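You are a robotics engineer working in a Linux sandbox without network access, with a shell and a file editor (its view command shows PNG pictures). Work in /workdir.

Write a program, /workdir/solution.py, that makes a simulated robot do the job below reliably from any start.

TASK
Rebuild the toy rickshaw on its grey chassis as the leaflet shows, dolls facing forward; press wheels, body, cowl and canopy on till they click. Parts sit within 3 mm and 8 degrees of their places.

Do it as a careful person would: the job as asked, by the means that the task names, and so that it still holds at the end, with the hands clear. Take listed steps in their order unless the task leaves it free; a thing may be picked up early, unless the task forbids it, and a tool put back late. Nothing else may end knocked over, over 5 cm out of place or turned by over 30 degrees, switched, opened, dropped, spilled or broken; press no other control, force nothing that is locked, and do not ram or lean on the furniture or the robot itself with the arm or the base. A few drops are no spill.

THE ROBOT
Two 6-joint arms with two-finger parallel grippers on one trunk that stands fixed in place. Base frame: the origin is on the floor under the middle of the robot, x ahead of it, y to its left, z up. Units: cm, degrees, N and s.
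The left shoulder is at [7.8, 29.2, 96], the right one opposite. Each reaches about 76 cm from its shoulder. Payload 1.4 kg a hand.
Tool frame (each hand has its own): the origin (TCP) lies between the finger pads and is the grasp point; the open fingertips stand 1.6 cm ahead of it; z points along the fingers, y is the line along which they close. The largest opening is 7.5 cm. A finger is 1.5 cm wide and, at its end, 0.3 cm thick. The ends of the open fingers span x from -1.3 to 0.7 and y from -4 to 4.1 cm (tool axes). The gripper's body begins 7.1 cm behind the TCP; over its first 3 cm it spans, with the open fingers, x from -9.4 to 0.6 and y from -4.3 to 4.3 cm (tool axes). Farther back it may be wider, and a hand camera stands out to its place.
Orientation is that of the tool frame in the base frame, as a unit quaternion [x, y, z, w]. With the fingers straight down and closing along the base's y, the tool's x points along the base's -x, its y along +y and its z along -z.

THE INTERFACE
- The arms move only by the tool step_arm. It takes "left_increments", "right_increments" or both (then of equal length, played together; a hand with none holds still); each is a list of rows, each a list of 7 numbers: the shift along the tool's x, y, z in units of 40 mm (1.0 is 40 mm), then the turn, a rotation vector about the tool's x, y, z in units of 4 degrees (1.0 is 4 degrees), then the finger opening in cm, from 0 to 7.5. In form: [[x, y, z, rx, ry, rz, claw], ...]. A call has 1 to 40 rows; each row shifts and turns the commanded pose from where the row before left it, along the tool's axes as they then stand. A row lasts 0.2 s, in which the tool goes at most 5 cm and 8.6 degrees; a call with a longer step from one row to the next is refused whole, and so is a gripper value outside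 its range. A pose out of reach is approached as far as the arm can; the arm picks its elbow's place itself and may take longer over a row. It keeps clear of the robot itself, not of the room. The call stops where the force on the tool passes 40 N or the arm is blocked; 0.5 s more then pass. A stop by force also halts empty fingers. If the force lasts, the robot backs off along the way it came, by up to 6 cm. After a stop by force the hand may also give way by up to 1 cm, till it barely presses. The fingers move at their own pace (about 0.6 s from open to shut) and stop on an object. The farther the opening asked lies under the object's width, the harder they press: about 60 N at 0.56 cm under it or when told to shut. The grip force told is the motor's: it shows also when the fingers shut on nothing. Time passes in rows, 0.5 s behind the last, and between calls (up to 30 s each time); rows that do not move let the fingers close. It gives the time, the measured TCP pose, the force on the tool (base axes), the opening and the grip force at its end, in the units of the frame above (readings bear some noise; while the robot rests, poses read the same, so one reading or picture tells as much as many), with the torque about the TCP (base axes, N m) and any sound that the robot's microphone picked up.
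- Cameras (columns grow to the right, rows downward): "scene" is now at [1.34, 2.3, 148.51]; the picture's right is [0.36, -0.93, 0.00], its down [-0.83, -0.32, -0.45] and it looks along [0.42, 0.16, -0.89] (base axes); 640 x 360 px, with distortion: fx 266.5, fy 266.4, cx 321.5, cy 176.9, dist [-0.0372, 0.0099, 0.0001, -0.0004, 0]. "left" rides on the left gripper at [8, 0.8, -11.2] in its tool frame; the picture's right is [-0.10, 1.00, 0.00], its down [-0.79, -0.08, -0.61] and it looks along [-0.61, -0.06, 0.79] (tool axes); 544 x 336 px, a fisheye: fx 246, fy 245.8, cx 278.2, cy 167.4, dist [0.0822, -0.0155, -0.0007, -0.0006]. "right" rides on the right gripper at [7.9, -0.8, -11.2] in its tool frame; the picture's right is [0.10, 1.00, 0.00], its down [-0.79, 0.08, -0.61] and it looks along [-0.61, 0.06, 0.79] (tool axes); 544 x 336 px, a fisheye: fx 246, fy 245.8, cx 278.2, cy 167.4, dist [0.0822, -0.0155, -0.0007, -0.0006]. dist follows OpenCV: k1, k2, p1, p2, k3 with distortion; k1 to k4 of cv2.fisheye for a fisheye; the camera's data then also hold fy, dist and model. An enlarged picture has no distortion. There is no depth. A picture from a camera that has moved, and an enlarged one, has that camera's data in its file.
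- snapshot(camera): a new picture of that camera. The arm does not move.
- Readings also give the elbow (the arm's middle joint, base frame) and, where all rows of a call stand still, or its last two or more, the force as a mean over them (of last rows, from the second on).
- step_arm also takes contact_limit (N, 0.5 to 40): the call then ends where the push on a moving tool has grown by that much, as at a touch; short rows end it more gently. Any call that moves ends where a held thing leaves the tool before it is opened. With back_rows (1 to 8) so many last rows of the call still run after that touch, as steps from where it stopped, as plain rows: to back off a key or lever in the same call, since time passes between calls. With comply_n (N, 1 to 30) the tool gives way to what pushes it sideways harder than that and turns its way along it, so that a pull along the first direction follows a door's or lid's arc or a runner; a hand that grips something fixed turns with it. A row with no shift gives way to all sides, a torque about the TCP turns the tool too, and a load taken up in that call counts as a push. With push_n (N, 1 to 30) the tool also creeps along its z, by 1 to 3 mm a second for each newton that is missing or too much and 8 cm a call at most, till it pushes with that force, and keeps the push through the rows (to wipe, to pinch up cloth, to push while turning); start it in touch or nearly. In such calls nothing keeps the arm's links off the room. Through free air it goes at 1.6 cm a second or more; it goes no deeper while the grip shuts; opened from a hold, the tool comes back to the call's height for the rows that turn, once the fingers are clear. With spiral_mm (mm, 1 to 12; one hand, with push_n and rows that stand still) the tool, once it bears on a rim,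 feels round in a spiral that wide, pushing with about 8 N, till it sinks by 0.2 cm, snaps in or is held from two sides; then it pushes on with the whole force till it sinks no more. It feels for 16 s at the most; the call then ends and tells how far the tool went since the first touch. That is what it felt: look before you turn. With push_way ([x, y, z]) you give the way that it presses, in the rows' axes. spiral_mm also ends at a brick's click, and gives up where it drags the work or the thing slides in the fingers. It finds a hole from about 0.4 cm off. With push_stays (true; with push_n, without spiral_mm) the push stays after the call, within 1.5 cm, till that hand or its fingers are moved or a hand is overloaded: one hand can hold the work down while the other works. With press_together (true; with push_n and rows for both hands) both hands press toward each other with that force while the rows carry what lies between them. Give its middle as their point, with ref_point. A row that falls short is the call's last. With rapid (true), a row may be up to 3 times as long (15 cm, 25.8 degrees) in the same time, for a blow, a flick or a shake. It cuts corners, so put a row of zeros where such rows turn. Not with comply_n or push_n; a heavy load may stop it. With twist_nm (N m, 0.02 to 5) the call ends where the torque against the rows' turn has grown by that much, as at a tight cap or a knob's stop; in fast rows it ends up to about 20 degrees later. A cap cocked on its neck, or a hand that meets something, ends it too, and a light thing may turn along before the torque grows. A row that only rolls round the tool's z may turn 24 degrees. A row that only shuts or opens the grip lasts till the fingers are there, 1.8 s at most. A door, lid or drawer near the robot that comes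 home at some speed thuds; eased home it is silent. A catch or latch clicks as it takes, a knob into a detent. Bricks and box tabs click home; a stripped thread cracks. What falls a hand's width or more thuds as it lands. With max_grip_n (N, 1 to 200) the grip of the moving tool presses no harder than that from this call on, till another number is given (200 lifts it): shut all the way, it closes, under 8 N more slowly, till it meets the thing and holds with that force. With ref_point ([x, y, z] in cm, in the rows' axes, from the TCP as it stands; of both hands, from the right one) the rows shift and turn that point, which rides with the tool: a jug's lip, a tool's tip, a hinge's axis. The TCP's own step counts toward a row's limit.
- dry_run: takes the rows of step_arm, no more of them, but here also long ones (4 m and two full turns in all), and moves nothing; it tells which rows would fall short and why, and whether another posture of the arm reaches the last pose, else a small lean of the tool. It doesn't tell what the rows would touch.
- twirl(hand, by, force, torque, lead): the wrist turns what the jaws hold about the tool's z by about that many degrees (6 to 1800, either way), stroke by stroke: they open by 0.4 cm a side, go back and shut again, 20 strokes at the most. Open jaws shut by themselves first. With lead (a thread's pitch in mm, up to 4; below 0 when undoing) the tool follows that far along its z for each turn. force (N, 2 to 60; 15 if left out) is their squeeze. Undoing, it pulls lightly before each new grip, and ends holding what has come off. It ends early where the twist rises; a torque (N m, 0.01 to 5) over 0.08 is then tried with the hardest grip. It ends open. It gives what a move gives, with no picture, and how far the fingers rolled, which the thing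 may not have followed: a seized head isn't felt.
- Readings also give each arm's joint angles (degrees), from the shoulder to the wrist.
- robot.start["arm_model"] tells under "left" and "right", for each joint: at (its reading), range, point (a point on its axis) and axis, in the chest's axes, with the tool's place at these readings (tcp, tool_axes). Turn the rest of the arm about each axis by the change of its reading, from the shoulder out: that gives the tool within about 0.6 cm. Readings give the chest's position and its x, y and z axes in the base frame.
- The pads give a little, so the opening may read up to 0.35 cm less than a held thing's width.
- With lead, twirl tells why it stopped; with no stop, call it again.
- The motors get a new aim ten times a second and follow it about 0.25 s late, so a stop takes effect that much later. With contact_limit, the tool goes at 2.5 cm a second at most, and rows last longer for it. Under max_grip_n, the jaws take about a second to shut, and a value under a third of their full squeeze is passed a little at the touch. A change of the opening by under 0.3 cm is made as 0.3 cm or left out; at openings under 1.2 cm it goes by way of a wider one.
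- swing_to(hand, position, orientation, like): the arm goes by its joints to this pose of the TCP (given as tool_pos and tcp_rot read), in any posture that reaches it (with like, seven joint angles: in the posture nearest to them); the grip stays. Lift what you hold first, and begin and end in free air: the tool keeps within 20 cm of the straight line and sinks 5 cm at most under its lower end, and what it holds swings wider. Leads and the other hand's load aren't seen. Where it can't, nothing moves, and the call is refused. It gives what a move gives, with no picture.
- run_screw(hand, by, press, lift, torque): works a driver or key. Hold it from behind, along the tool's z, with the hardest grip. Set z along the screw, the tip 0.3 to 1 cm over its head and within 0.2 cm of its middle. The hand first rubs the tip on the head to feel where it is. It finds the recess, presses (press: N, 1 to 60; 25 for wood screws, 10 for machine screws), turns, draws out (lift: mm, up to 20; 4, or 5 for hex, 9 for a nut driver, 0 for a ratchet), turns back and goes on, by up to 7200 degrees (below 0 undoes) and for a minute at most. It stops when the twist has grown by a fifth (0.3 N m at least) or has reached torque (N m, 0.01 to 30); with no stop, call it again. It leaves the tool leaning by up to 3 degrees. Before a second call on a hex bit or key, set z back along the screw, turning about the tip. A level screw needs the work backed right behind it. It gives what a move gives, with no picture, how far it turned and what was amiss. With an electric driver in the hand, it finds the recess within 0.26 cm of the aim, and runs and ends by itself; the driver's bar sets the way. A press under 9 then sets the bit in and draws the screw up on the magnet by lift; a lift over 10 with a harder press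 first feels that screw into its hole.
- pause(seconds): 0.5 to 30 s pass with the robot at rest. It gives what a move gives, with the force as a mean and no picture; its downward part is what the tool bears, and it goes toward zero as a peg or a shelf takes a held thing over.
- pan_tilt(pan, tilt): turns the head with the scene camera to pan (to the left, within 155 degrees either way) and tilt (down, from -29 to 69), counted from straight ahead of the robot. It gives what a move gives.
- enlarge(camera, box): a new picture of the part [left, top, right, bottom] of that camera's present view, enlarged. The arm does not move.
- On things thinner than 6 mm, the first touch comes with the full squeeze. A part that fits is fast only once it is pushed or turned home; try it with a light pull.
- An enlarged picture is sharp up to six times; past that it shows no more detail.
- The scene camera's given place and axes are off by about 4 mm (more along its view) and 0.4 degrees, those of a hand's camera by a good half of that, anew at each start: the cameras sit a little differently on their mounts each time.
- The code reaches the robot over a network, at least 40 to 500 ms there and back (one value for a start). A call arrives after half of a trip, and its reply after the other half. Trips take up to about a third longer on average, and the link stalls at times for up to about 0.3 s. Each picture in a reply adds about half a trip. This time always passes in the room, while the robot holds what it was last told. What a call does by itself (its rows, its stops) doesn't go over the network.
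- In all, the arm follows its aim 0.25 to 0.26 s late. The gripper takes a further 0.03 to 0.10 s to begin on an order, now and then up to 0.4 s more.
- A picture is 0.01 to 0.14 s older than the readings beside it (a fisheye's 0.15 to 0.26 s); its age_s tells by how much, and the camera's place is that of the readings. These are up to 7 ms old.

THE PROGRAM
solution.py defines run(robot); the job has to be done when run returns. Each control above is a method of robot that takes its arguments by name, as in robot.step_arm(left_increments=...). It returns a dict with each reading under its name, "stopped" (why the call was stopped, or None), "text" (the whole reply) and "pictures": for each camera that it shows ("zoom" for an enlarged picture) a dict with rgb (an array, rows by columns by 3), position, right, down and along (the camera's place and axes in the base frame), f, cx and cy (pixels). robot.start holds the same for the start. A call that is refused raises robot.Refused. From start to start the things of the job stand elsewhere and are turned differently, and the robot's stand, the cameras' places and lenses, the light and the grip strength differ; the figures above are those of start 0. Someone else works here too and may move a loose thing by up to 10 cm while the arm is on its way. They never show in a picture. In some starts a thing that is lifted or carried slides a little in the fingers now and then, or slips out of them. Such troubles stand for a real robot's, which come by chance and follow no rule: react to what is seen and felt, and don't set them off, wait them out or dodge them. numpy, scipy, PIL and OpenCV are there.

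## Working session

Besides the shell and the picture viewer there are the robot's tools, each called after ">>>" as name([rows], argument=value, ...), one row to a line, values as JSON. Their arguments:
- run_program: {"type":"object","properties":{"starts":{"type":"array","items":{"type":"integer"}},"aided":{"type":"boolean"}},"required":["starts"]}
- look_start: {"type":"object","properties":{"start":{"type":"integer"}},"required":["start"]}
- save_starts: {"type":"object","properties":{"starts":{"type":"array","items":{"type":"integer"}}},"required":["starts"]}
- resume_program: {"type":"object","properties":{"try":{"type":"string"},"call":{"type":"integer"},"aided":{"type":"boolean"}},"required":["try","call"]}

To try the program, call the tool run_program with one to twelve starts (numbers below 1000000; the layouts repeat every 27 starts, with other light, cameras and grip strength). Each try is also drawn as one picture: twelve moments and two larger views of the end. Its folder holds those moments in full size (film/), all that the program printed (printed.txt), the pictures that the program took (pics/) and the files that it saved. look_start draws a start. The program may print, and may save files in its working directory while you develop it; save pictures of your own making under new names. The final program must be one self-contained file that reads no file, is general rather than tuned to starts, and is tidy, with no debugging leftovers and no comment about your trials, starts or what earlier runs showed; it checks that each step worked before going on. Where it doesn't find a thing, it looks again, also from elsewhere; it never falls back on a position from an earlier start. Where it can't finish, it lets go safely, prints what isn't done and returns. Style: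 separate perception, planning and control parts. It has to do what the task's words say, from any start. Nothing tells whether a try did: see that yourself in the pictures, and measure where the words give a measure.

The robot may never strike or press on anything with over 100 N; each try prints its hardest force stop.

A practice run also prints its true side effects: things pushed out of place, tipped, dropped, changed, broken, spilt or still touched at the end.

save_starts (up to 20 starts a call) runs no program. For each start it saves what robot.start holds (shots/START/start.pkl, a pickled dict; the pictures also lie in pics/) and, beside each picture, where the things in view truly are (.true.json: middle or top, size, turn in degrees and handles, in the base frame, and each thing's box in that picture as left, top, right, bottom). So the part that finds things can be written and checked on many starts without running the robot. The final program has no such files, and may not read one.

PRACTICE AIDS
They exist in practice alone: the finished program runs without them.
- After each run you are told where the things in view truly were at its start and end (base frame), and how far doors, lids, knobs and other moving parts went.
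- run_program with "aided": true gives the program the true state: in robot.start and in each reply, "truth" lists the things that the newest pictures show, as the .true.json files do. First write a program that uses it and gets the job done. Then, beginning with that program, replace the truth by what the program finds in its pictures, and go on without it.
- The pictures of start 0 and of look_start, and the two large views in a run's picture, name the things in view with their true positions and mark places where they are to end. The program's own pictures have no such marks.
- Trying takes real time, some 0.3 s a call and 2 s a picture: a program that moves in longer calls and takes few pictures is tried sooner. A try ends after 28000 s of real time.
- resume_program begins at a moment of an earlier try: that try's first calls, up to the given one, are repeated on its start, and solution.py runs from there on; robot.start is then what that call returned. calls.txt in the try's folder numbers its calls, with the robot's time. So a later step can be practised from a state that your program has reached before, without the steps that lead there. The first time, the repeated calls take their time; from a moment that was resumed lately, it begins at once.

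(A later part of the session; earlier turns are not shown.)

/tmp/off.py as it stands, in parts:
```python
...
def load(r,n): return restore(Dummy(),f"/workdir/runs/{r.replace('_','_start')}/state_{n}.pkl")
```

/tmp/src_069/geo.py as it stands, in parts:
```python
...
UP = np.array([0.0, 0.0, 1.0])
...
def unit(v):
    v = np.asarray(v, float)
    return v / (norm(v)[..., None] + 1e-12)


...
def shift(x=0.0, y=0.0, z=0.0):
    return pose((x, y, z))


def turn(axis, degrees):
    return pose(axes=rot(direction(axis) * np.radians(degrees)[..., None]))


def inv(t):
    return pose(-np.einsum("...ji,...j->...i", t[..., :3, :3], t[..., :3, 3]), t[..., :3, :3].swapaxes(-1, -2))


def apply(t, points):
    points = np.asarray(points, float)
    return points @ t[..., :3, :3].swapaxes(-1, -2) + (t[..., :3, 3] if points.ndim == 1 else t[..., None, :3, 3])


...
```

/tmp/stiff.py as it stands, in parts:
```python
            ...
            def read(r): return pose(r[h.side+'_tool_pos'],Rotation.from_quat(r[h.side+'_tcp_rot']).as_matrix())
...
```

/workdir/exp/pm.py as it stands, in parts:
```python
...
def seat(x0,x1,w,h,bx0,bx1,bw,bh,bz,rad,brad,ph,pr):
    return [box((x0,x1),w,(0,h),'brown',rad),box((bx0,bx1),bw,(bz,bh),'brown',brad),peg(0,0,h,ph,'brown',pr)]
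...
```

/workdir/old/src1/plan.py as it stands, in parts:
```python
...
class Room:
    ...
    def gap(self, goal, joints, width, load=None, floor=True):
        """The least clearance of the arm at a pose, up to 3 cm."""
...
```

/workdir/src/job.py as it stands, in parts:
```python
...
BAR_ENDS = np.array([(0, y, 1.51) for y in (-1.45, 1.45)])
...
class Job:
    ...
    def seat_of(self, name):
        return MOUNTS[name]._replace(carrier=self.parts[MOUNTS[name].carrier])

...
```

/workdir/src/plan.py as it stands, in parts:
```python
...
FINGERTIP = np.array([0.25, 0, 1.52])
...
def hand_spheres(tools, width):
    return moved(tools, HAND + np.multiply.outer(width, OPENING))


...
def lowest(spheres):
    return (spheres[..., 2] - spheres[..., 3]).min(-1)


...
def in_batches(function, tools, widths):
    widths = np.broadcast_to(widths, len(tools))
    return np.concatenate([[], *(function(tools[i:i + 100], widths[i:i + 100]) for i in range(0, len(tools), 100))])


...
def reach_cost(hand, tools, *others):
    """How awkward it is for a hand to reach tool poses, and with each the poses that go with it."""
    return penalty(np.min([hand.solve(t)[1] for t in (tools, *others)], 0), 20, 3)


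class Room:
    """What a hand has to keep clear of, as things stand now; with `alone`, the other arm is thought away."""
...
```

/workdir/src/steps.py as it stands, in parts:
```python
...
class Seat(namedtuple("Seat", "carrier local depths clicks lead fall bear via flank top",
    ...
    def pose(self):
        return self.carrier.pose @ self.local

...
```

```bash
cd /workdir && sed -n 290,560p src/steps.py
```

```text
            if step.kind == "put":
                thing.failures += [(step.hand, step.grasp)] * (count // 2)
        return None

    def lay(self, thing, choices):
        """Puts a thing down at the best of some places; tells whether there was a way.
        Each choice holds places at which the thing lies alike, and their costs."""
        places = np.concatenate([places for places, _ in choices])

        def costs(hand, grasps):
            return np.vstack([visit_costs(hand, thing.shape, grasps, some) + extra[:, None] for some, extra in choices])

        hand = self.bring(thing, lambda hand, grasps: costs(hand, grasps).min(0))
        if hand:
            held = present_grasp(thing)
            widths = held.width.repeat(len(places))
            left = Room(hand, alone=True).crowding(costs(hand, held)[:, 0], places @ held.pose, widths)
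            if np.isfinite(left.min()):
                self.put(thing, Step("put", hand, held.pose[0], held.width[0], places[left.argmin()]))
                return True
        return False

    def set_aside(self, thing):
        """Puts a thing down on a free spot away from where it is, in whichever steady way it can, and best upright."""
        choices = []
        for rest, steadiness in thing.shape.rests:
            places, costs = free_places(self.rig, thing, rest @ inv(thing.free_spin())) if steadiness >= 8 else ([], [])
            if len(places):
                near = norm(apply(places, thing.shape.middle) - thing.middle) < 12
                choices.append((places, costs + 6 * near + penalty(steadiness, 18, 8) + 3 * (rest[2, 2] < 0.9)))
        if not (choices and self.lay(thing, choices)):
            raise Trouble(f"the {thing.name} can't be put aside")

    def hindrance(self, thing, purpose):
        """A thing in a hand, or a loose one nearby, without which there would be a way."""
        for hand in self.rig.hands:
            if hand.load not in (None, thing):
                return hand.load
        for other in sorted(self.neighbours(thing, 16), key=lambda other: norm(other.middle - thing.middle)):
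            loose = other.parent is self.rig.table or isinstance(thing.parent, Thing)
            if loose and other.members == [other] and other.shape.pinches:
                other.found = False
                step = Ways(self.rig, thing, purpose, self.rig.hands).next_step()
                other.found = True
                if step:
                    return other
        return None

    def fetch(self, thing, purpose):
        """Like `bring`, but what hinders is first put aside if there is no other way."""
        for _ in range(3):
            hand = self.bring(thing, purpose)
            hindrance = None if hand else self.hindrance(thing, purpose)
            if hindrance is None:
                break
            mounted = isinstance(hindrance.parent, Thing)
            self.set_aside(hindrance)
            if mounted:
                raise Trouble(f"the {hindrance.name} had to come off to free the {thing.name}")
        if hand is None:
            if thing.holder:
                self.let_down(thing)
            thing.found = False
            raise Trouble(f"no grasp of the {thing.name} will do")
        return hand

    def look_at_seat(self, hand, thing, seat):
        """Measures a part at its seat with both cameras; tells whether one saw it, and what carries it is there."""
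        carriers = self.carriers(seat)
        seen = [self.eyes.measure(who, [*carriers, thing], *seat.in_sight(thing))
                for who in (hand, self.rig.other(hand))]
        missed = [carrier for carrier, own, other in zip(carriers, *seen) if own is other is False]
        for carrier in set(missed) & set(carriers[1:]):
            carrier.found = False
        return any(each[-1] for each in seen) and not missed

    @staticmethod
    def carriers(seat):
        carrier = seat.carrier
        return [carrier.parent, carrier] if isinstance(carrier.parent, Thing) else [carrier]

    def line_up(self, thing, seat, aim):
        """From hovering over its seat, brings a thing to just short of its last touch, guided by both cameras.
        Tells whether it came there freely."""
        hand = thing.holder

        def look():
            if not self.look_at_seat(hand, thing, seat):
                hand.move(seat.above(seat.depths[0] + 2.5) @ inv(thing.local), cm=1.5, still=3)
                thing.loosen(thing.play(0.6, 15))
                raise Trouble(f"the {thing.name} is not seen at its place")

        self.may_have_slid(thing)
        look()
        for depth in seat.depths:
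            edgewise = len(seat.via) and depth == seat.depths[-1]
            near = seat.above(depth + 0.35, aim) @ inv(thing.local)
            if not (self.edge_in(thing, seat) if edgewise else hand.creep(near, 0.2, 2)):
                return False
            for _ in range(3):
                look()
                goal = seat.above(depth + 0.15, aim, depth > seat.depths[-1]) @ inv(thing.local)
                aside = norm(((goal - hand.tool.pose)[:3, 3] @ seat.pose[:3, :3])[:2])
                if not hand.creep(goal, 0.055):
                    return False
                if aside < 0.15:
                    break
        return True

    def edge_in(self, thing, seat):
        """Lets one side of a part in first and leans it on the vehicle, which gives way, till the other follows."""
        hand, free = thing.holder, thing.holder.force
        stopped = hand.move(*(seat.pose @ seat.via @ inv(thing.local)), cm=0.12, degrees=1.5, still=2, contact_limit=14)
        self.jostled(seat, 0.25)
        return not stopped and (hand.force - free)[2] < 4.5

    def jostled(self, seat, cm):
        """The vehicle may have been pushed by so much at a seat."""
        base = self.carriers(seat)[0]
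        base.loosen(spread((cm, cm, 0.03), (0.3, 0.3, 0.6 + 5 * cm), inv(base.pose) @ seat.pose))

    def push_home(self, hand, grasp, seat, aim, misses):
        """Pushes along the seat's axis in small steps and eases off again; tells whether the part went home.
        The hand steers against the give of its arm, unless the other one holds the carrier: then that one does.
        Where the part bears on the rim is added to `misses`."""
        holder, rig, depth = seat.carrier.holder, self.rig, seat.depths[-1]
        axis, free, clicks, across = seat.pose[:3, 2], hand.force, rig.clicks, np.zeros(3)
        slack = {who: inv(who.tool.read) @ who.aim for who in (hand, holder) if who}
        anchor, home, push, strain, touches = holder and holder.tool.pose, False, 0, np.zeros(6), []
        height = (inv(seat.pose) @ hand.tool.pose @ inv(grasp))[2, 3]
        for _ in range(40):
            astray = pose_twist(inv(hand.tool.pose) @ seat.above(height, aim, led=False) @ grasp)
            steering = 1.2 if across.any() else 0.65 * (not holder or push < 2 and height > depth - 0.2)
            advance = (0.3 if push > 8 else 0.2) / (1 + across @ across / 12)
            onward = pose(YIELDING * across - advance * axis) @ hand.aim @ twist_pose(steering * astray)
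            moves = {hand: hand.steps_to_aim(onward)}
            if holder:
                lag = pose_twist(inv(holder.tool.pose) @ anchor) + UNREAD_STRAIN * strain
                moves[holder] = holder.steps_to_aim(holder.aim @ twist_pose(lag * (2 if push > 2.5 else 1)), 3)
            stopped = rig.drive(moves)
            push, (*aside, height) = (hand.force - free) @ axis, (inv(seat.pose) @ hand.tool.pose @ inv(grasp))[:3, 3]
            across = (hand.force - free - push * axis) * (seat.clicks and not holder and push > 3)
            if holder:
                height += UNREAD_GIVE * push
                strain = pose_twist(inv(holder.tool.read @ slack[holder]) @ holder.aim)
            if push > 1.5 and height > depth - 0.25:
                touches.append(aside)
            deep = height < max(0.3, 0.5 * depth)
            bottomed = height < seat.fall or deep and push > (3 if height < 0.08 else 9)
            home = rig.clicks > clicks if seat.clicks else bottomed
            most = 33 if deep else 12 if height < depth - 0.25 else 6.5
            if home or stopped or norm(strain[:3]) > MOST_STRAIN or push > most:
                break
        self.ease_off(slack, lambda: (hand.force - free) @ axis < 0)
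        misses += touches[:1]
        return home

    def ease_off(self, slack, is_eased):
        """Takes the commanded poses of some hands back, by stages, to the slack that they have without a load."""
        ends = {hand: hand.tool.read @ rest for hand, rest in slack.items()}
        for stages in range(int(max(norm((hand.aim - end)[:3, 3]) for hand, end in ends.items()) / 2.5) + 1, 0, -1):
            self.rig.drive({hand: hand.steps_to_aim(blend(hand.aim, end, 1 / stages)) for hand, end in ends.items()})
            if is_eased():
                break

    def withdraw(self, thing, seat):
        entered = (inv(seat.pose) @ thing.pose)[2, 3] < seat.depths[-1] + 0.1
        way = [seat.above(seat.depths[-1] + 0.6, led=False), seat.above(seat.depths[0] + 0.9)]
        thing.holder.move(*(way[0 if entered else 1:] @ inv(thing.local)), cm=1, still=3)
        thing.loosen(thing.play(0.05, 4))
        self.jostled(seat, 0.1)

    def insert(self, thing, seat):
        """Brings a held thing into its seat and lets go of it."""
        hand, rig, misses = thing.holder, self.rig, []
        self.go(hand, seat.above(seat.depths[0] + 1.6) @ inv(thing.local), still=3, together=True)
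        clicks, pops, cramps = rig.clicks, rig.pops, rig.cramps

        def has_clicked():
            """Only against the other hand can the part itself be pulled off again."""
            return rig.clicks - clicks > (rig.pops - pops) * bool(seat.carrier.holder)

        for _ in range(8):
            aim = likeliest_aim(misses)
            home = self.line_up(thing, seat, aim) and self.push_home(hand, inv(thing.local), seat, aim, misses)
            if has_clicked() if seat.clicks else home:
                self.release(thing, seat.carrier, pose(-seat.bear * seat.pose[:3, 2]) @ hand.aim)
                self.jostled(seat, 0.08)
                if seat.clicks and not has_clicked():
                    thing.attach(rig.table)
                    thing.found = False
                    raise Trouble(f"the {thing.name} came off again")
                return
            self.withdraw(thing, seat)
            if hand.solve(seat.above(0) @ inv(thing.local))[1] < 1:
                raise Trouble(f"the place of the {thing.name} has moved out of reach")
            if rig.cramps > cramps and not seat.carrier.holder:
                raise Trouble("the arms are too near each other")
        thing.failures.append((hand, inv(thing.local)))
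        raise Trouble(f"the {thing.name} does not go home")

    def drop_in(self, thing, seat):
        """Lets a part go on the rim of its seat and nudges it with the open fingers till it sinks in."""
        hand, feet = thing.holder, thing.shape.corners[thing.shape.corners[:, 2] < 0.01]
        self.go(hand, seat.above(seat.depths[0] + 1.6) @ inv(thing.local), still=3, together=True)
        if not self.line_up(thing, seat._replace(local=seat.local @ NOSE_DOWN), (0.4 * seat.lead, 0)):
            self.withdraw(thing, seat)
            raise Trouble(f"the {thing.name} meets something on its way down")
        flanking, width = pose(seat.flank, inv(thing.local)[:3, :3]) @ shift(z=-1), hand.width
        thing.attach(seat.carrier)
        hand.grip(width + 1.3)
        for nudge in (0.1, 0.15, 0.2, 0.25, None):
            thing.loosen(spread(0.2, (4, 3, 1)))
            self.jostled(seat, 0.03)
            thing.found = self.look_at_seat(hand, thing, seat)
            off = inv(seat.pose) @ thing.pose
            sunk, roll = apply(off, feet)[:, 2].max() < 0.41, np.degrees(off[2, 1])
            if sunk or abs(roll) < 1.3 or not (thing.found and nudge):
                break
            level = seat.pose @ shift(y=apply(off, seat.flank)[1])
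            hand.move(level @ flanking, cm=0.7, still=1)
            hand.move(level @ shift(y=np.sign(roll) * ((hand.width - width) / 2 + nudge)) @ flanking, cm=0.1, still=1)
            hand.move(level @ flanking, cm=0.3, still=2)
        hand.move(shift(z=4) @ hand.tool.pose, cm=1.2, still=3)
        if not (thing.found and sunk and norm(off[:2, 3]) < 0.27):
            raise Trouble(f"the {thing.name} does not sink into its place")

    def press_on(self, hand, thing, seat):
        """Presses a part that lies in its seat home with the fingertips."""
        tips = pose(axes=(inv(seat.pose) @ hand.tool.pose)[:3, :3]) @ shift(*-FINGERTIP)
        top = Seat(seat.carrier, seat.local @ pose(seat.top), (1.0,), True)
        hand.grip(3)
        hand.move(top.above(1.6) @ tips, cm=1.5, still=3)
        home = hand.creep(top.above(0.7) @ tips, 0.15) and self.push_home(hand, tips, top, (0, 0), [])
        hand.move(top.above(3) @ tips, cm=0.7, still=3)
        self.jostled(seat, 0.3)
        if not home:
            thing.loosen(spread(0.1, 1))
            raise Trouble(f"the {thing.name} does not click")

    def straighten(self, thing, seat, ends, measure):
        """Turns a thing that stands askew in its seat, by pushing on one of its ends with the shut fingertips.
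        `measure` finds it anew and tells whether it was seen. Tells whether a hand could get at it."""
        spin = seat.spin(thing)
        ways = -np.radians(spin) * np.cross(UP, ends) @ thing.pose[:3, :3].T
        options = [(*poke(hand, thing, end, way), hand, way) for hand in self.rig.hands if hand.load is None
                   for end, way in zip(apply(thing.pose, ends), ways)]
        cost, tool, hand, way = min(options, key=lambda option: option[0])
        if not np.isfinite(cost):
            return False
        start, hand.claw, pushed = inv(seat.pose) @ tool, 0, 0
        self.go(hand, tool @ shift(z=-4), still=1)
        screens = [(other.shape, other.pose) for other in seat.carrier.members if other is not thing]
        self.watch(hand, np.array([tool, tool @ shift(z=-4)]), thing.middle, thing.surface,
                   [*screens, (hand.tool.shape, tool)])
        self.look_at_seat(hand, thing, seat)
        free = (hand.creep(seat.pose @ start @ shift(z=-1.5), 0.2) and self.look_at_seat(hand, thing, seat)
                and hand.creep(seat.pose @ start, 0.1))
        while free and pushed < 1 + 0.7 / norm(way) and measure() and seat.spin(thing) * np.sign(spin) > 2.5:
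            pushed += 0.75 * seat.spin(thing) / spin
            hand.move(pose(pushed * way) @ seat.pose @ start, cm=0.1, still=2)
        hand.move(seat.pose @ start, cm=0.3, still=1)
        self.back_off(hand, 4)
        return True
```

```bash
cd /workdir && cat src/job.py
```

```text
from collections import Counter
import cv2
import numpy as np
from geo import *
from scout import *

DECK = 1.2
BODY_AT, COWL_AT, CANOPY_AT = shift(3.52, 0, DECK), shift(12.01, 0, DECK), shift(6.33, 0, DECK + 2.7)
WHEELS_AT = [shift(x, side * y, 0.7) @ turn("x", -90 * side)
             for x, y in ((2.82, 2.56), (14.73, 0.42)) for side in (1, -1)]
BODY_VIA = np.array([shift(0, y, z) @ turn("x", roll)
                     for y, z, roll in ((0.3, 1.5, 0), (0.3, 1.25, 7), (-0.15, 1.25, 7), (-0.3, 0.98, 0))])
MOUNTS = dict(  # each part's seat, in the leaflet's order
    body=Seat("chassis", BODY_AT, (1.35, 0.8), clicks=True, via=BODY_VIA),
    cowl=Seat("chassis", COWL_AT, (0.8,), clicks=True),
    seat=Seat("chassis", shift(8.89, 0, DECK), (0.73,)),
    bench=Seat("chassis", BODY_AT @ shift(-1.24, 0, 0.9), (2.3, 0.6), lead=0.2),
    handlebar=Seat("chassis", COWL_AT @ shift(-0.9, 0, 2.68), (0.98,), bear=0.25),
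    driver=Seat("seat", shift(z=1.99), (0.8,), lead=0.25, fall=0.15),
    passenger=Seat("bench", shift(z=1.3), (0.8,), lead=0.3, fall=0.15),
    canopy=Seat("chassis", CANOPY_AT, (2.3, 0.39), clicks=True, lead=-0.25, flank=(-3.2, 0, 4), top=(-2, 0, 5.61)),
    suitcase=Seat("chassis", CANOPY_AT @ shift(-1.75, 0, 5.61), (0.8,), fall=0.2))
SNAP_FORCE = 25  # N that it may take to press a part on
PEGGED = "handlebar", "driver", "passenger"  # the parts that are free to turn in their seats
UNSTEADY = "seat", *PEGGED  # the parts that a jolt may move
BAR_ENDS = np.array([(0, y, 1.51) for y in (-1.45, 1.45)])
PARTS = dict(chassis=CHASSIS, body=BODY, cowl=COWL, seat=SEAT, bench=BENCH, handlebar=HANDLEBAR, driver=DRIVER,
             passenger=PASSENGER, canopy=CANOPY, suitcase=SUITCASE)
SETBACKS = Trouble, ValueError, IndexError, cv2.error  # also what a picture or a plan with nothing in it may raise


class Job:
    """Builds the rickshaw in the leaflet's order."""

    def __init__(self, robot):
        self.rig = rig = Rig(robot)
        self.eyes = Eyes(rig)
        self.worker = Worker(rig, self.eyes)
        self.parts = {name: Thing(rig, name, shape) for name, shape in PARTS.items()}
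        self.wheels = [Thing(rig, "wheel", WHEEL) for _ in WHEELS_AT]
        self.chassis = self.parts["chassis"]
        self.scout = Scout(rig, self.eyes, self.worker)
        self.stationed = False
        self.pieces = {}  # the parts that have clicked on the chassis, with their poses on it
        self.seated = {}  # the parts that were last brought to their seats, and whether they were then seen to sit well

    def steps_left(self, possible=True):
        """What is still to do, in its order: a label, a method and its arguments.
        It is not possible to mount what the canopy covers, nor a wheel on a laden vehicle."""
        covered = list(MOUNTS)[:list(MOUNTS).index("canopy")] if possible and self.is_mounted("canopy") else []
        steps = [("look around", self.look_around)] if self.rig.site is None else []
        for n, at in enumerate([] if covered or possible and self.chassis.members[1:] else WHEELS_AT):
            if all(norm((at - local)[:3, 3]) > 0.1 for local in self.pieces.values()):
                steps.append((f"mount wheel {n + 1}", self.mount_wheel, at))
        if not self.is_standing():
            steps.append(("stand the chassis on its wheels", self.station))
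        for name in MOUNTS:
            if self.is_askew(name):
                steps.append((f"straighten the {name}", self.straighten, self.parts[name]))
            elif not (self.is_mounted(name) or name in covered):
                steps.append((f"mount the {name}", self.mount, name))
        return steps

    def is_standing(self):
        return self.stationed and not self.chassis.holder and self.chassis.pose[2, 2] > 0.95

    def seat_of(self, name):
        return MOUNTS[name]._replace(carrier=self.parts[MOUNTS[name].carrier])

    def is_mounted(self, name):
        thing, seat = self.parts[name], self.seat_of(name)
        degrees = 7 if self.seated.get(thing) and name != "handlebar" else 5.5
        return thing in self.pieces if seat.clicks else seat.holds(thing, degrees)

    def is_askew(self, name):
        return name == "handlebar" and self.seat_of(name).bears(self.parts[name]) and not self.is_mounted(name)

    def run(self):
        tries, smooth = Counter(), True
        while self.steps_left() or not smooth:
            label = next((label for label, *_ in self.steps_left()), "look the rickshaw over")
            tries[label] += 1
            if tries[label] > 7:
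                break
            smooth = self.attempt(label, smooth, tries[label])
        self.finish()

    def attempt(self, label, smooth, count):
        """Does the next step, after a new look if the last one went wrong; tells whether this one went well."""
        try:
            if self.rig.pops and self.pieces and self.chassis.found:
                self.recount()
            if not smooth and self.rig.site is not None:
                thorough, self.rig.disturbed = self.rig.disturbed or count in (3, 5), False
                self.review()
                self.rummage(10)
                self.scout.search(thorough)
                self.rummage(np.inf)
                self.stationed &= count != 4 or norm((self.chassis.middle - self.rig.site[:3, 3])[:2]) < 6
            for _, action, *arguments in self.steps_left()[:1]:
                action(*arguments)
            self.rig.cramps = 0
            return True
        except SETBACKS as trouble:
            print(f"Trying to {label}: {trouble}")
            return False

    def finish(self):
        """Puts down what is still held, takes the hands away and tells how things stand."""
        left, worker = [label for label, *_ in self.steps_left(possible=False)], self.worker
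        for action in (worker.set_aside, worker.let_down, None):
            for hand in self.rig.hands:
                try:
                    if action is None:
                        worker.go(hand, worker.parking(hand))
                    elif hand.load:
                        action(hand.load)
                except SETBACKS as trouble:
                    print(f"Clearing the {hand.side} hand: {trouble}")
        print("Not done: " + ", ".join(left) if left else "The rickshaw is built.")

    def look_around(self):
        for hand in self.rig.hands:
            self.eyes.know_fingers(hand)
        self.scout.survey()
        self.choose_site()

    def choose_site(self):
        """Ranks the places for the vehicle, also by how many parts can be brought there without a new grasp."""
        places, costs = sites(self.rig, self.chassis)
        if not len(places):
            raise Trouble("there is no free place on the table")
        for name, (carrier, local, *_) in MOUNTS.items():
            thing = self.parts[name]
            if thing.found and thing.parent is self.rig.table and carrier == "chassis":
                spins = turn("z", np.arange(0, 360, 360 / thing.shape.alike))
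                seats = places @ shift(-7.5, 0, 1.05) @ local @ spins[:, None]
                costs = costs + carrying_costs(self.rig, thing, seats).min(0)
        order = np.argsort(costs)[:60]
        self.rig.site = places[order[0]]
        return places[order], costs[order]

    def station(self):
        """Stands the vehicle on its wheels where both hands reach it."""
        places, costs = self.choose_site()
        rest = min((rest for rest, _ in self.chassis.shape.rests), key=lambda rest: -rest[2, 2])
        if not self.worker.lay(self.chassis, [(places @ rest, 2 * (costs - costs[0]))]):
            raise Trouble("the chassis can't be stood on its wheels")
        self.rig.site, self.stationed = pose(self.chassis.middle * [1, 1, 0] + self.rig.level * UP), True

    def merge(self, thing, seat):
        """A part that has clicked on is from now on a piece of the chassis."""
        self.pieces[thing], self.chassis.shape = seat.local, self.chassis.shape.joined([(thing.shape, seat.local)])
        self.rig.things.remove(thing)

    def recount(self):
        """Looks from some sides whether all pieces are still on the chassis; one that is not is a loose part again."""
        rig, eyes, chassis, sums = self.rig, self.eyes, self.chassis, np.zeros((len(self.pieces), 2))
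        rolls, play = turn("x", np.arange(-12, 13, 6)), spread(0.5, 3, pose(chassis.shape.middle))
        for hand in [hand for hand in rig.hands if hand is not chassis.holder] * 2:
            picture = self.scout.peer(hand, chassis) and hand.picture(chassis.middle, 10)
            views = [(hand, picture)]
            if picture and (eyes.take_in(picture, hand, chassis) or eyes.find_moved(views, chassis, rolls, play)):
                sums += [eyes.rate(picture, hand, piece.shape, chassis.pose @ at) for piece, at in self.pieces.items()]
        rig.pops, ratings = 0, (sums[:, 0] + 2) / (sums[:, 1] + 2)
        if ratings.min() < 0.5:
            piece = list(self.pieces)[ratings.argmin()]
            piece.place(chassis, self.pieces.pop(piece), spread(2, 20))
            piece.attach(rig.table)
            piece.found = False
            rig.things.append(piece)
            chassis.shape = CHASSIS.joined((other.shape, at) for other, at in self.pieces.items())
            raise Trouble(f"the {piece.name} has come off")

    def mount_wheel(self, local):
        rig, worker, chassis = self.rig, self.worker, self.chassis
        seat = Seat(chassis, local, (0.8,), True, 0.4 * (abs(local[1, 3]) < 1))
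        loose = [wheel for wheel in self.wheels if wheel in rig.things]
        wheel = min(loose, key=lambda wheel: (not wheel.holder, not wheel.found, norm(wheel.middle - rig.site[:3, 3])))
        presser = rig.other(chassis.holder) if chassis.holder else rig.hands[
            distances_out(rig, np.array([wheel.middle for wheel in loose])).sum(1).argmin()]
        holder = rig.other(presser)
        for _ in range(3):
            worker.fetch(chassis, lambda hand, grasps: holding_costs(grasps, local) + (0 if hand is holder else np.inf))
            worker.fetch(wheel, lambda hand, grasps: pressing_costs(grasps) + (0 if hand is presser else np.inf))
            if chassis.holder:
                break
        else:
            raise Trouble("the chassis and a wheel can't be held at once")
        options = []
        for spin in turn("z", np.arange(0, 360, 30) - heading(inv(wheel.local)[:3, 1])):
            holding, pressing = inv(local @ spin) @ inv(chassis.local), inv(wheel.local)
            gap = gap_between(hand_spheres(pressing, presser.width + 0.8), hand_spheres(holding, holder.width))
            clear = chassis.shape.gap(inv(local @ spin), hand_spheres(pressing, presser.width + TIGHT)) > -0.03
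            sides = (holder, holding, holder.width), (presser, shift(z=1) @ pressing, presser.width)
            found = clear and gap > 0.4 and meeting(rig, *sides, 45, 4, SNAP_FORCE)
            if found:
                cost = found[0] + penalty(gap, 1.2, 0.4) + 3 * (local @ spin @ pressing)[0, 1] ** 2
                options.append((cost, spin, found[1] @ holding))
        if not options:
            wheel.failures.append((presser, inv(wheel.local)))
            worker.set_aside(wheel)
            raise Trouble("the hands can't meet")
        _, spin, holding = min(options, key=lambda option: option[0])
        seat = seat._replace(local=local @ spin)
        worker.go(holder, holding, still=3)
        worker.may_have_slid(chassis)
        worker.check_hold(chassis)
        pops = rig.pops
        worker.insert(wheel, seat)
        rig.pops = pops
        self.merge(wheel, seat)

    def mount(self, name):
        worker, thing, seat = self.worker, self.parts[name], self.seat_of(name)
        self.clear_strays(thing)
        seats = [seat._replace(local=seat.local @ turn("z", spin)) for spin in (0, 180)[:thing.shape.alike]]
        if thing.shape.round and thing.found and not thing.holder:
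            self.scout.face(thing)
        hand = worker.fetch(thing,
                            lambda who, grasps: np.min([mounting_costs(who, thing, grasps, s) for s in seats], 0))
        self.seated.pop(thing, None)
        seat = min(seats, key=lambda seat: mounting_costs(hand, thing, present_grasp(thing), seat)[0])
        worker.go(hand, seat.above(seat.depths[0] + 2.5) @ inv(thing.local), still=1)
        self.post_watcher(thing, seat)
        self.seated[thing] = False
        if seat.top is None:
            worker.insert(thing, seat)
        else:
            worker.drop_in(thing, seat)
            self.check_seat(self.parts["handlebar"], [self.rig.other(hand)])
            worker.press_on(hand, thing, seat)
        if seat.clicks:
            self.merge(thing, seat)
        else:
            thing.loosen(spread(0.1, 2, pose(thing.shape.middle)))
            self.rig.belief.tell(seat.carrier, thing, seat.local, (0.04, 0.04, 0.02), (0.7, 0.7, 60))
        if len(self.chassis.members) > 1:
            self.check_seat(self.parts["handlebar"] if seat.clicks else thing, self.rig.hands)

    def clear_strays(self, thing):
        """Puts aside, from the top down, what lies on the vehicle out of its seat; but the last if it is this thing."""
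        strays = {each for part in self.chassis.members[1:] for each in part.members
                  if not (self.is_mounted(part.name) or self.is_askew(part.name))}
        for part in sorted(strays, key=lambda part: -part.middle[2]):
            strays.remove(part)
            if strays or part is not thing:
                self.worker.set_aside(part)

    def straighten(self, thing):
        """Turns a part straight in its seat; if no finger gets at it, it is mounted anew."""
        hands, seat = self.rig.hands, self.seat_of(thing.name)
        if self.worker.straighten(thing, seat, BAR_ENDS, lambda: self.verify(thing, self.views_of(thing, hands), True)):
            self.check_seat(thing, hands)
        elif self.is_mounted("canopy"):
            raise Trouble(f"the {thing.name} can't be reached")
        else:
            self.mount(thing.name)

    def post_watcher(self, thing, seat):
        """Has the free hand look at the seat of a held part, and measures both."""
        hand, depths = thing.holder, seat.depths
        tools = seat.pose @ pose(np.outer([0, depths[0] + 1.6], UP)) @ inv(thing.local)
        points = apply(seat.above(depths[-1]), thing.shape.corners[::1 + len(thing.shape.corners) // 16])
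        screens = [(hand.tool.shape, shift(z=depths[-1]) @ tools[0]),
                   *((part.shape, part.pose) for part in self.chassis.members)]
        self.worker.watch(hand, tools, apply(seat.pose, 0.8 * UP), points, screens)
        self.worker.may_have_slid(thing)
        self.worker.check_hold(thing)
        hands = self.rig.other(hand), hand
        if not any(self.eyes.measure(who, self.chassis.members, self.chassis.middle, 10)[0] for who in hands):
            self.chassis.found = False
            raise Trouble("the chassis is not where it was")

    def views_of(self, thing, hands):
        """The pictures that some hands take of a part's seat, as far as the vehicle is not missed in them."""
        views = [(hand, hand.picture(*self.seat_of(thing.name).in_sight(thing))) for hand in hands]
        return [(hand, picture) for hand, picture in views
                if self.eyes.take_in(picture, hand, self.chassis) is not False]

    def verify(self, part, views, spins):
        """Whether a loose part is at its seat; None if the views don't show it."""
        part.loosen(spread(0.02, (0.5, 0.5, 7 if spins else 1)))
        seen = self.eyes.verify(views, part, spread(0.3, (5, 5, 35 if spins else 5), pose(part.shape.middle)))
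        part.found &= seen is not False
        return seen

    def check_seat(self, thing, roamers):
        """Sees whether a loose part sits as it should, and whether the unsteady ones have kept their places.
        If that part or the handlebar is hidden, some hands may roam to see it."""
        bar, views = self.parts["handlebar"], self.views_of(thing, self.rig.hands)
        parts = [thing, *(part for part in self.chassis.members if part.name in UNSTEADY and part is not thing)]
        seen = {part: self.verify(part, views, part in (thing, bar) and part.name in PEGGED) for part in parts}
        for part in parts:
            for hand in [hand for hand in roamers if hand.load is None and part in (thing, bar)] * 2:
                if seen[part] is None and self.scout.peer(hand, part):
                    seen[part] = self.verify(part, self.views_of(part, [hand]), part is bar)
        self.seated[thing] = self.is_mounted(thing.name)
        for part in parts:
            if not (self.is_mounted(part.name) or self.is_askew(part.name)):
                raise Trouble(f"the {part.name} does not sit right")

    def review(self):
        """Looks from other sides whether parts that went missing at their seats sit in them after all."""
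        for name in MOUNTS if self.is_standing() and self.chassis.found else ():
            thing, seat = self.parts[name], self.seat_of(name)
            if not seat.carrier.found:
                thing.found &= thing.parent is not seat.carrier
            elif thing in self.seated and not (thing.found or seat.clicks):
                thing.place(seat.carrier, seat.local, spread(0.04, (0.7, 0.7, 5)))
                thing.found = True
                views = self.views_of(thing, [hand for hand in self.rig.hands if self.scout.peer(hand, thing)])
                thing.found = bool(self.verify(thing, views, name in PEGGED))

    def rummage(self, within):
        """Seeks on the vehicle the lost parts that were last seen within so many cm of it."""
        if self.is_standing() and self.chassis.found:
            self.scout.rummage(self.chassis, [thing for thing in self.scout.lost if thing.name in MOUNTS
                                              and norm((thing.middle - self.chassis.middle)[:2]) < within])


def holding_costs(grasps, wheel_at):
    """How well grasps of the chassis suit the pressing on of a wheel."""
    tools, costs = grasps.pose, np.full(len(grasps.pose), np.inf)
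    fit = np.flatnonzero((np.abs(tools[:, 2, 2]) > 0.8) & (np.abs(tools[:, 1, 1]) > 0.95))
    spheres = hand_spheres(tools[fit], grasps.width[fit])
    gaps = np.min([WHEEL.gap(wheel_at @ shift(z=height), spheres) for height in (0, 1, 2, 3)], 0)
    axle = apply(inv(tools[fit]), wheel_at[:3, 3])
    costs[fit] = (penalty(gaps, 0.8, 0.25) + 2 * penalty(-norm(axle - UP), -2, -4.5) + 2 * (axle[:, 0] < 0)
                  + 12 * (1 - np.abs(tools[fit, 2, 2])))
    return costs


def pressing_costs(grasps):
    """How well grasps of a wheel suit pressing it on: from the spokes' side, with the fingers short of its back."""
    clear = lowest(hand_spheres(grasps.pose, grasps.width)) > 0.02
    return np.where(clear & (lean(grasps.pose) < 50), (lean(grasps.pose) / 22) ** 2, np.inf)


def carrying_costs(rig, thing, seats):
    """What it costs, beyond the cheapest grasp, to bring a thing straight from where it lies to each seat."""
    grasps, totals, least = grasps_of(thing.shape), [], np.inf
    for hand in rig.hands:
        costs = visit_costs(hand, thing.shape, grasps, thing.pose[None])[0] + grasps.cost
        best = np.argsort(costs)[:40]
        tools = seats[..., None, :, :] @ grasps.pose[best]
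        totals.append((costs[best] + reach_cost(hand, tools, shift(z=3) @ tools, tools @ shift(z=-3.5))).min(-1))
        least = min(least, costs.min())
    return np.minimum(np.min(totals, 0) - least, Ways.PUT) if np.isfinite(least) else np.zeros(seats.shape[:-2])


def mounting_costs(hand, thing, grasps, seat):
    """How well grasps suit bringing a part down on its seat."""
    tools = seat.pose @ grasps.pose
    costs = reach_cost(hand, tools, shift(z=seat.depths[0] + 1.6) @ tools, tools @ shift(z=-3.5))
    fair_lean = 45 if not seat.clicks else 25 if seat.top else 12
    costs = np.where(lean(tools) < 80, costs + (lean(tools) / fair_lean) ** 2, np.inf)
    if seat.top is not None:
        astride = (grasps.width > 5) & (np.abs(grasps.pose[:, 1, 1]) > 0.95) & (lean(tools) < 45)
        later = (seat.pose @ pose(point, grasps.pose[:, :3, :3]) @ shift(*-FINGERTIP)
                 for point in (seat.flank, seat.top + 3 * UP))
        costs = np.where(astride, costs + reach_cost(hand, *later), np.inf)
    return Room(hand, [thing], alone=True).crowding(costs, tools, grasps.width)
```

```bash
cd /workdir && cat /tmp/off.py && python exp/pc.py 069_97 3 500 837 842 845 864 && ls runs/069_start97 | head -40
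```

```text
import sys; sys.path.insert(0,'/workdir/exp')
from harness import *
class Dummy:
    start=None; Refused=Exception
def load(r,n): return restore(Dummy(),f"/workdir/runs/{r.replace('_','_start')}/state_{n}.pkl")
4 371 371
calls.txt
film
film.png
log.txt
looks.pkl
pics
printed.txt
raw.pkl
solution.py
state_0.pkl
state_150.pkl
state_203.pkl
state_241.pkl
state_260.pkl
state_353.pkl
state_397.pkl
state_408.pkl
state_462.pkl
state_503.pkl
state_538.pkl
state_640.pkl
state_686.pkl
state_746.pkl
state_794.pkl
state_864.pkl
state_877.pkl
state_883.pkl
views.pkl
```

View /tmp/a.png

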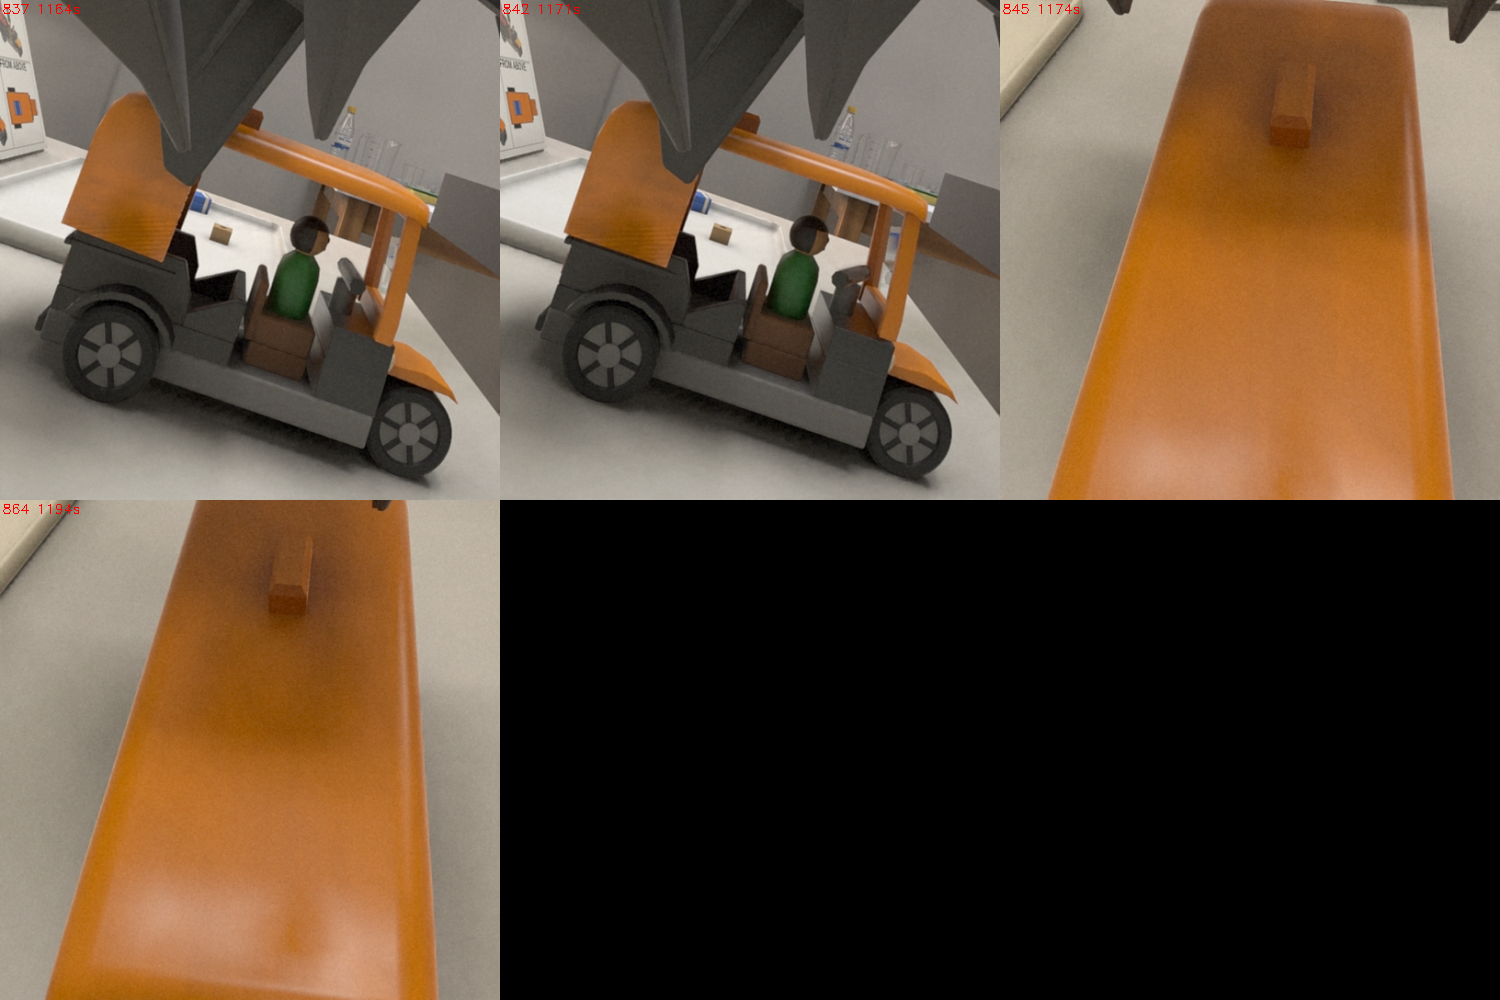

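```bash
cd /workdir && cat > /tmp/p1.py <<'E'
exec(open('/tmp/off.py').read())
job=load('069_97',864)
from plan import *
from job import *
thing=job.parts['handlebar']; seat=job.seat_of('handlebar')
spin=seat.spin(thing); print(spin)
ends=BAR_ENDS
ways = -np.radians(spin) * np.cross(UP, ends) @ thing.pose[:3, :3].T
for hand in job.rig.hands:
  for point,way in zip(apply(thing.pose,ends),ways):
    along, room, random = unit(way), Room(hand, [thing], alone=True), np.random.default_rng(0)
    N=30000
    axes = (turn("z", random.uniform(0, 360, N)) @ turn("y", random.uniform(92, 175, N)) @ turn("z", random.uniform(0, 360, N)))
    axes = axes[np.abs(axes[:, :3, 2] @ along - 0.2) < 0.7]
    tips = point + 0.3 * unit(np.cross(along, np.cross(axes[:, :3, 2], along))) - 0.5 * along
    tools = pose(tips) @ axes @ shift(*-FINGERTIP)
    rc = reach_cost(hand, tools, tools @ shift(z=-4))
    for _ in range(4):
        gaps = in_batches(lambda some, width: thing.shape.gap(thing.pose, hand_spheres(some, width)), tools, 0.0)
        tools = pose(np.outer(np.minimum(gaps - 0.2, 0), along)) @ tools
    ok=gaps>=0.15
    G=[]
    ch=job.chassis
    for stage in (tools, pose(way + 0.2 * along) @ tools, tools @ shift(z=-2), tools @ shift(z=-4)):
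        G.append(np.min([in_batches(lambda some,w:m.shape.gap(m.pose,hand_spheres(some,w)),stage,0.0) for m in ch.members if m is not thing]+[lowest(hand_spheres(stage,0.0))-job.rig.level],0))
    G=np.array(G); g=G.min(0)
    print(hand.side, np.round(apply(inv(ch.pose),point),2), np.round(way@ch.pose[:3,:3],2), len(tools), 'reach',np.isfinite(rc).sum(), 'free',(ok&(g>0.12)).sum(),'both',(ok&(g>0.12)&np.isfinite(rc)).sum(), 'best gap',np.round(g[ok].max(),2), 'best reachable',np.round(G[:,np.where(ok&np.isfinite(rc),g,-9).argmax()],2))
E
time python /tmp/p1.py
```

```text
-26.53092704296892
left [10.5  -1.24  5.42] [ 0.6  -0.3   0.01] 23129 reach 7636 free 3 both 3 best gap 0.14 best reachable [0.14 0.49 0.54 0.65]
left [11.79  1.35  5.43] [-0.6   0.3  -0.01] 23254 reach 8078 free 0 both 0 best gap -0.12 best reachable [-0.06 -0.17  0.79  2.  ]
right [10.5  -1.24  5.42] [ 0.6  -0.3   0.01] 23129 reach 5623 free 3 both 0 best gap 0.14 best reachable [-0.58 -0.57  0.26  1.67]
right [11.79  1.35  5.43] [-0.6   0.3  -0.01] 23254 reach 6518 free 0 both 0 best gap -0.12 best reachable [-0.12 -0.14  1.23  2.  ]
real	8m54.096s
user	7m49.578s
sys	1m4.304s
```

```bash
cd /workdir; grep -n "HANDLEBAR\|CANOPY\|DRIVER\|def doll" -A4 src/parts.py | head -90
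```

```text
34:def doll(colour):
35-    return Shape([lathe([(0.86, 0), (0.89, 0.3), (0.89, 1.8), (0.67, 2.3), (0.3, 2.55)], colour, sides=24),
36-                  dome(0.825, -0.8, "skin", HEAD, rings=12), dome(0.85, 0.41, "hair", HEAD, rings=5),
37-                  dome(0.845, -0.16, "hair", HEAD, "x").moved(turn("z", 180)),
38-                  *mirrored(dome(0.107, -0.09, "hair", (0.72, 0.28, 3.3), "x", 4, 6, 0.5))],
--
82:HANDLEBAR = Shape(
83-    [lathe([(0.15, -0.9), (0.245, -0.77), (0.245, 0)], "steel", sides=12, trust=0.5),
84-     lathe([(0.495, 0), (0.495, 1.21)], "lead"), lathe([(0.317, -1.8), (0.317, 1.8)], "lead", (0, 0, 1.51), "y")],
85-    [*(((x, 0, 1.5), "y", 3.4, 0.5 + 5 * abs(x)) for x in (-0.15, 0, 0.15)), ((0, 0, 1.5), "x", 0.62, 1.5),
86-     ((0, 0, 0.65), "x", 0.98, 0), ((0, 0, 0.55), "y", 0.98, 1.5), ((0, 0, 0.45), "z", 2.7, 3),
--
88:DRIVER, PASSENGER = doll("green"), doll("pink")
89-QUARTER = np.radians(np.linspace(0, 90, 6))
90-
91-
92-def roof_rib(x, low, top):
--
101:CANOPY = Shape([
102-    Solid([*(p for a in QUARTER for p in roof_rib(-5.05 - 1.59 * np.cos(a), 4, 4.42 + 1.19 * np.sin(a))),
103-           *roof_rib(-2.55, 4, 5.61)], "orange"),
104-    Solid([*roof_rib(-2.55, 4.86, 5.61), *roof_rib(4.9, 4.86, 5.61), *roof_rib(6.17, 4.75, 5.42)], "orange"),
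105-    box((-6.64, -6.35), 2.6, (0, 4), "orange"), box((-6.66, -6.64), 1.4, (2.17, 3.57), "lead"),
```

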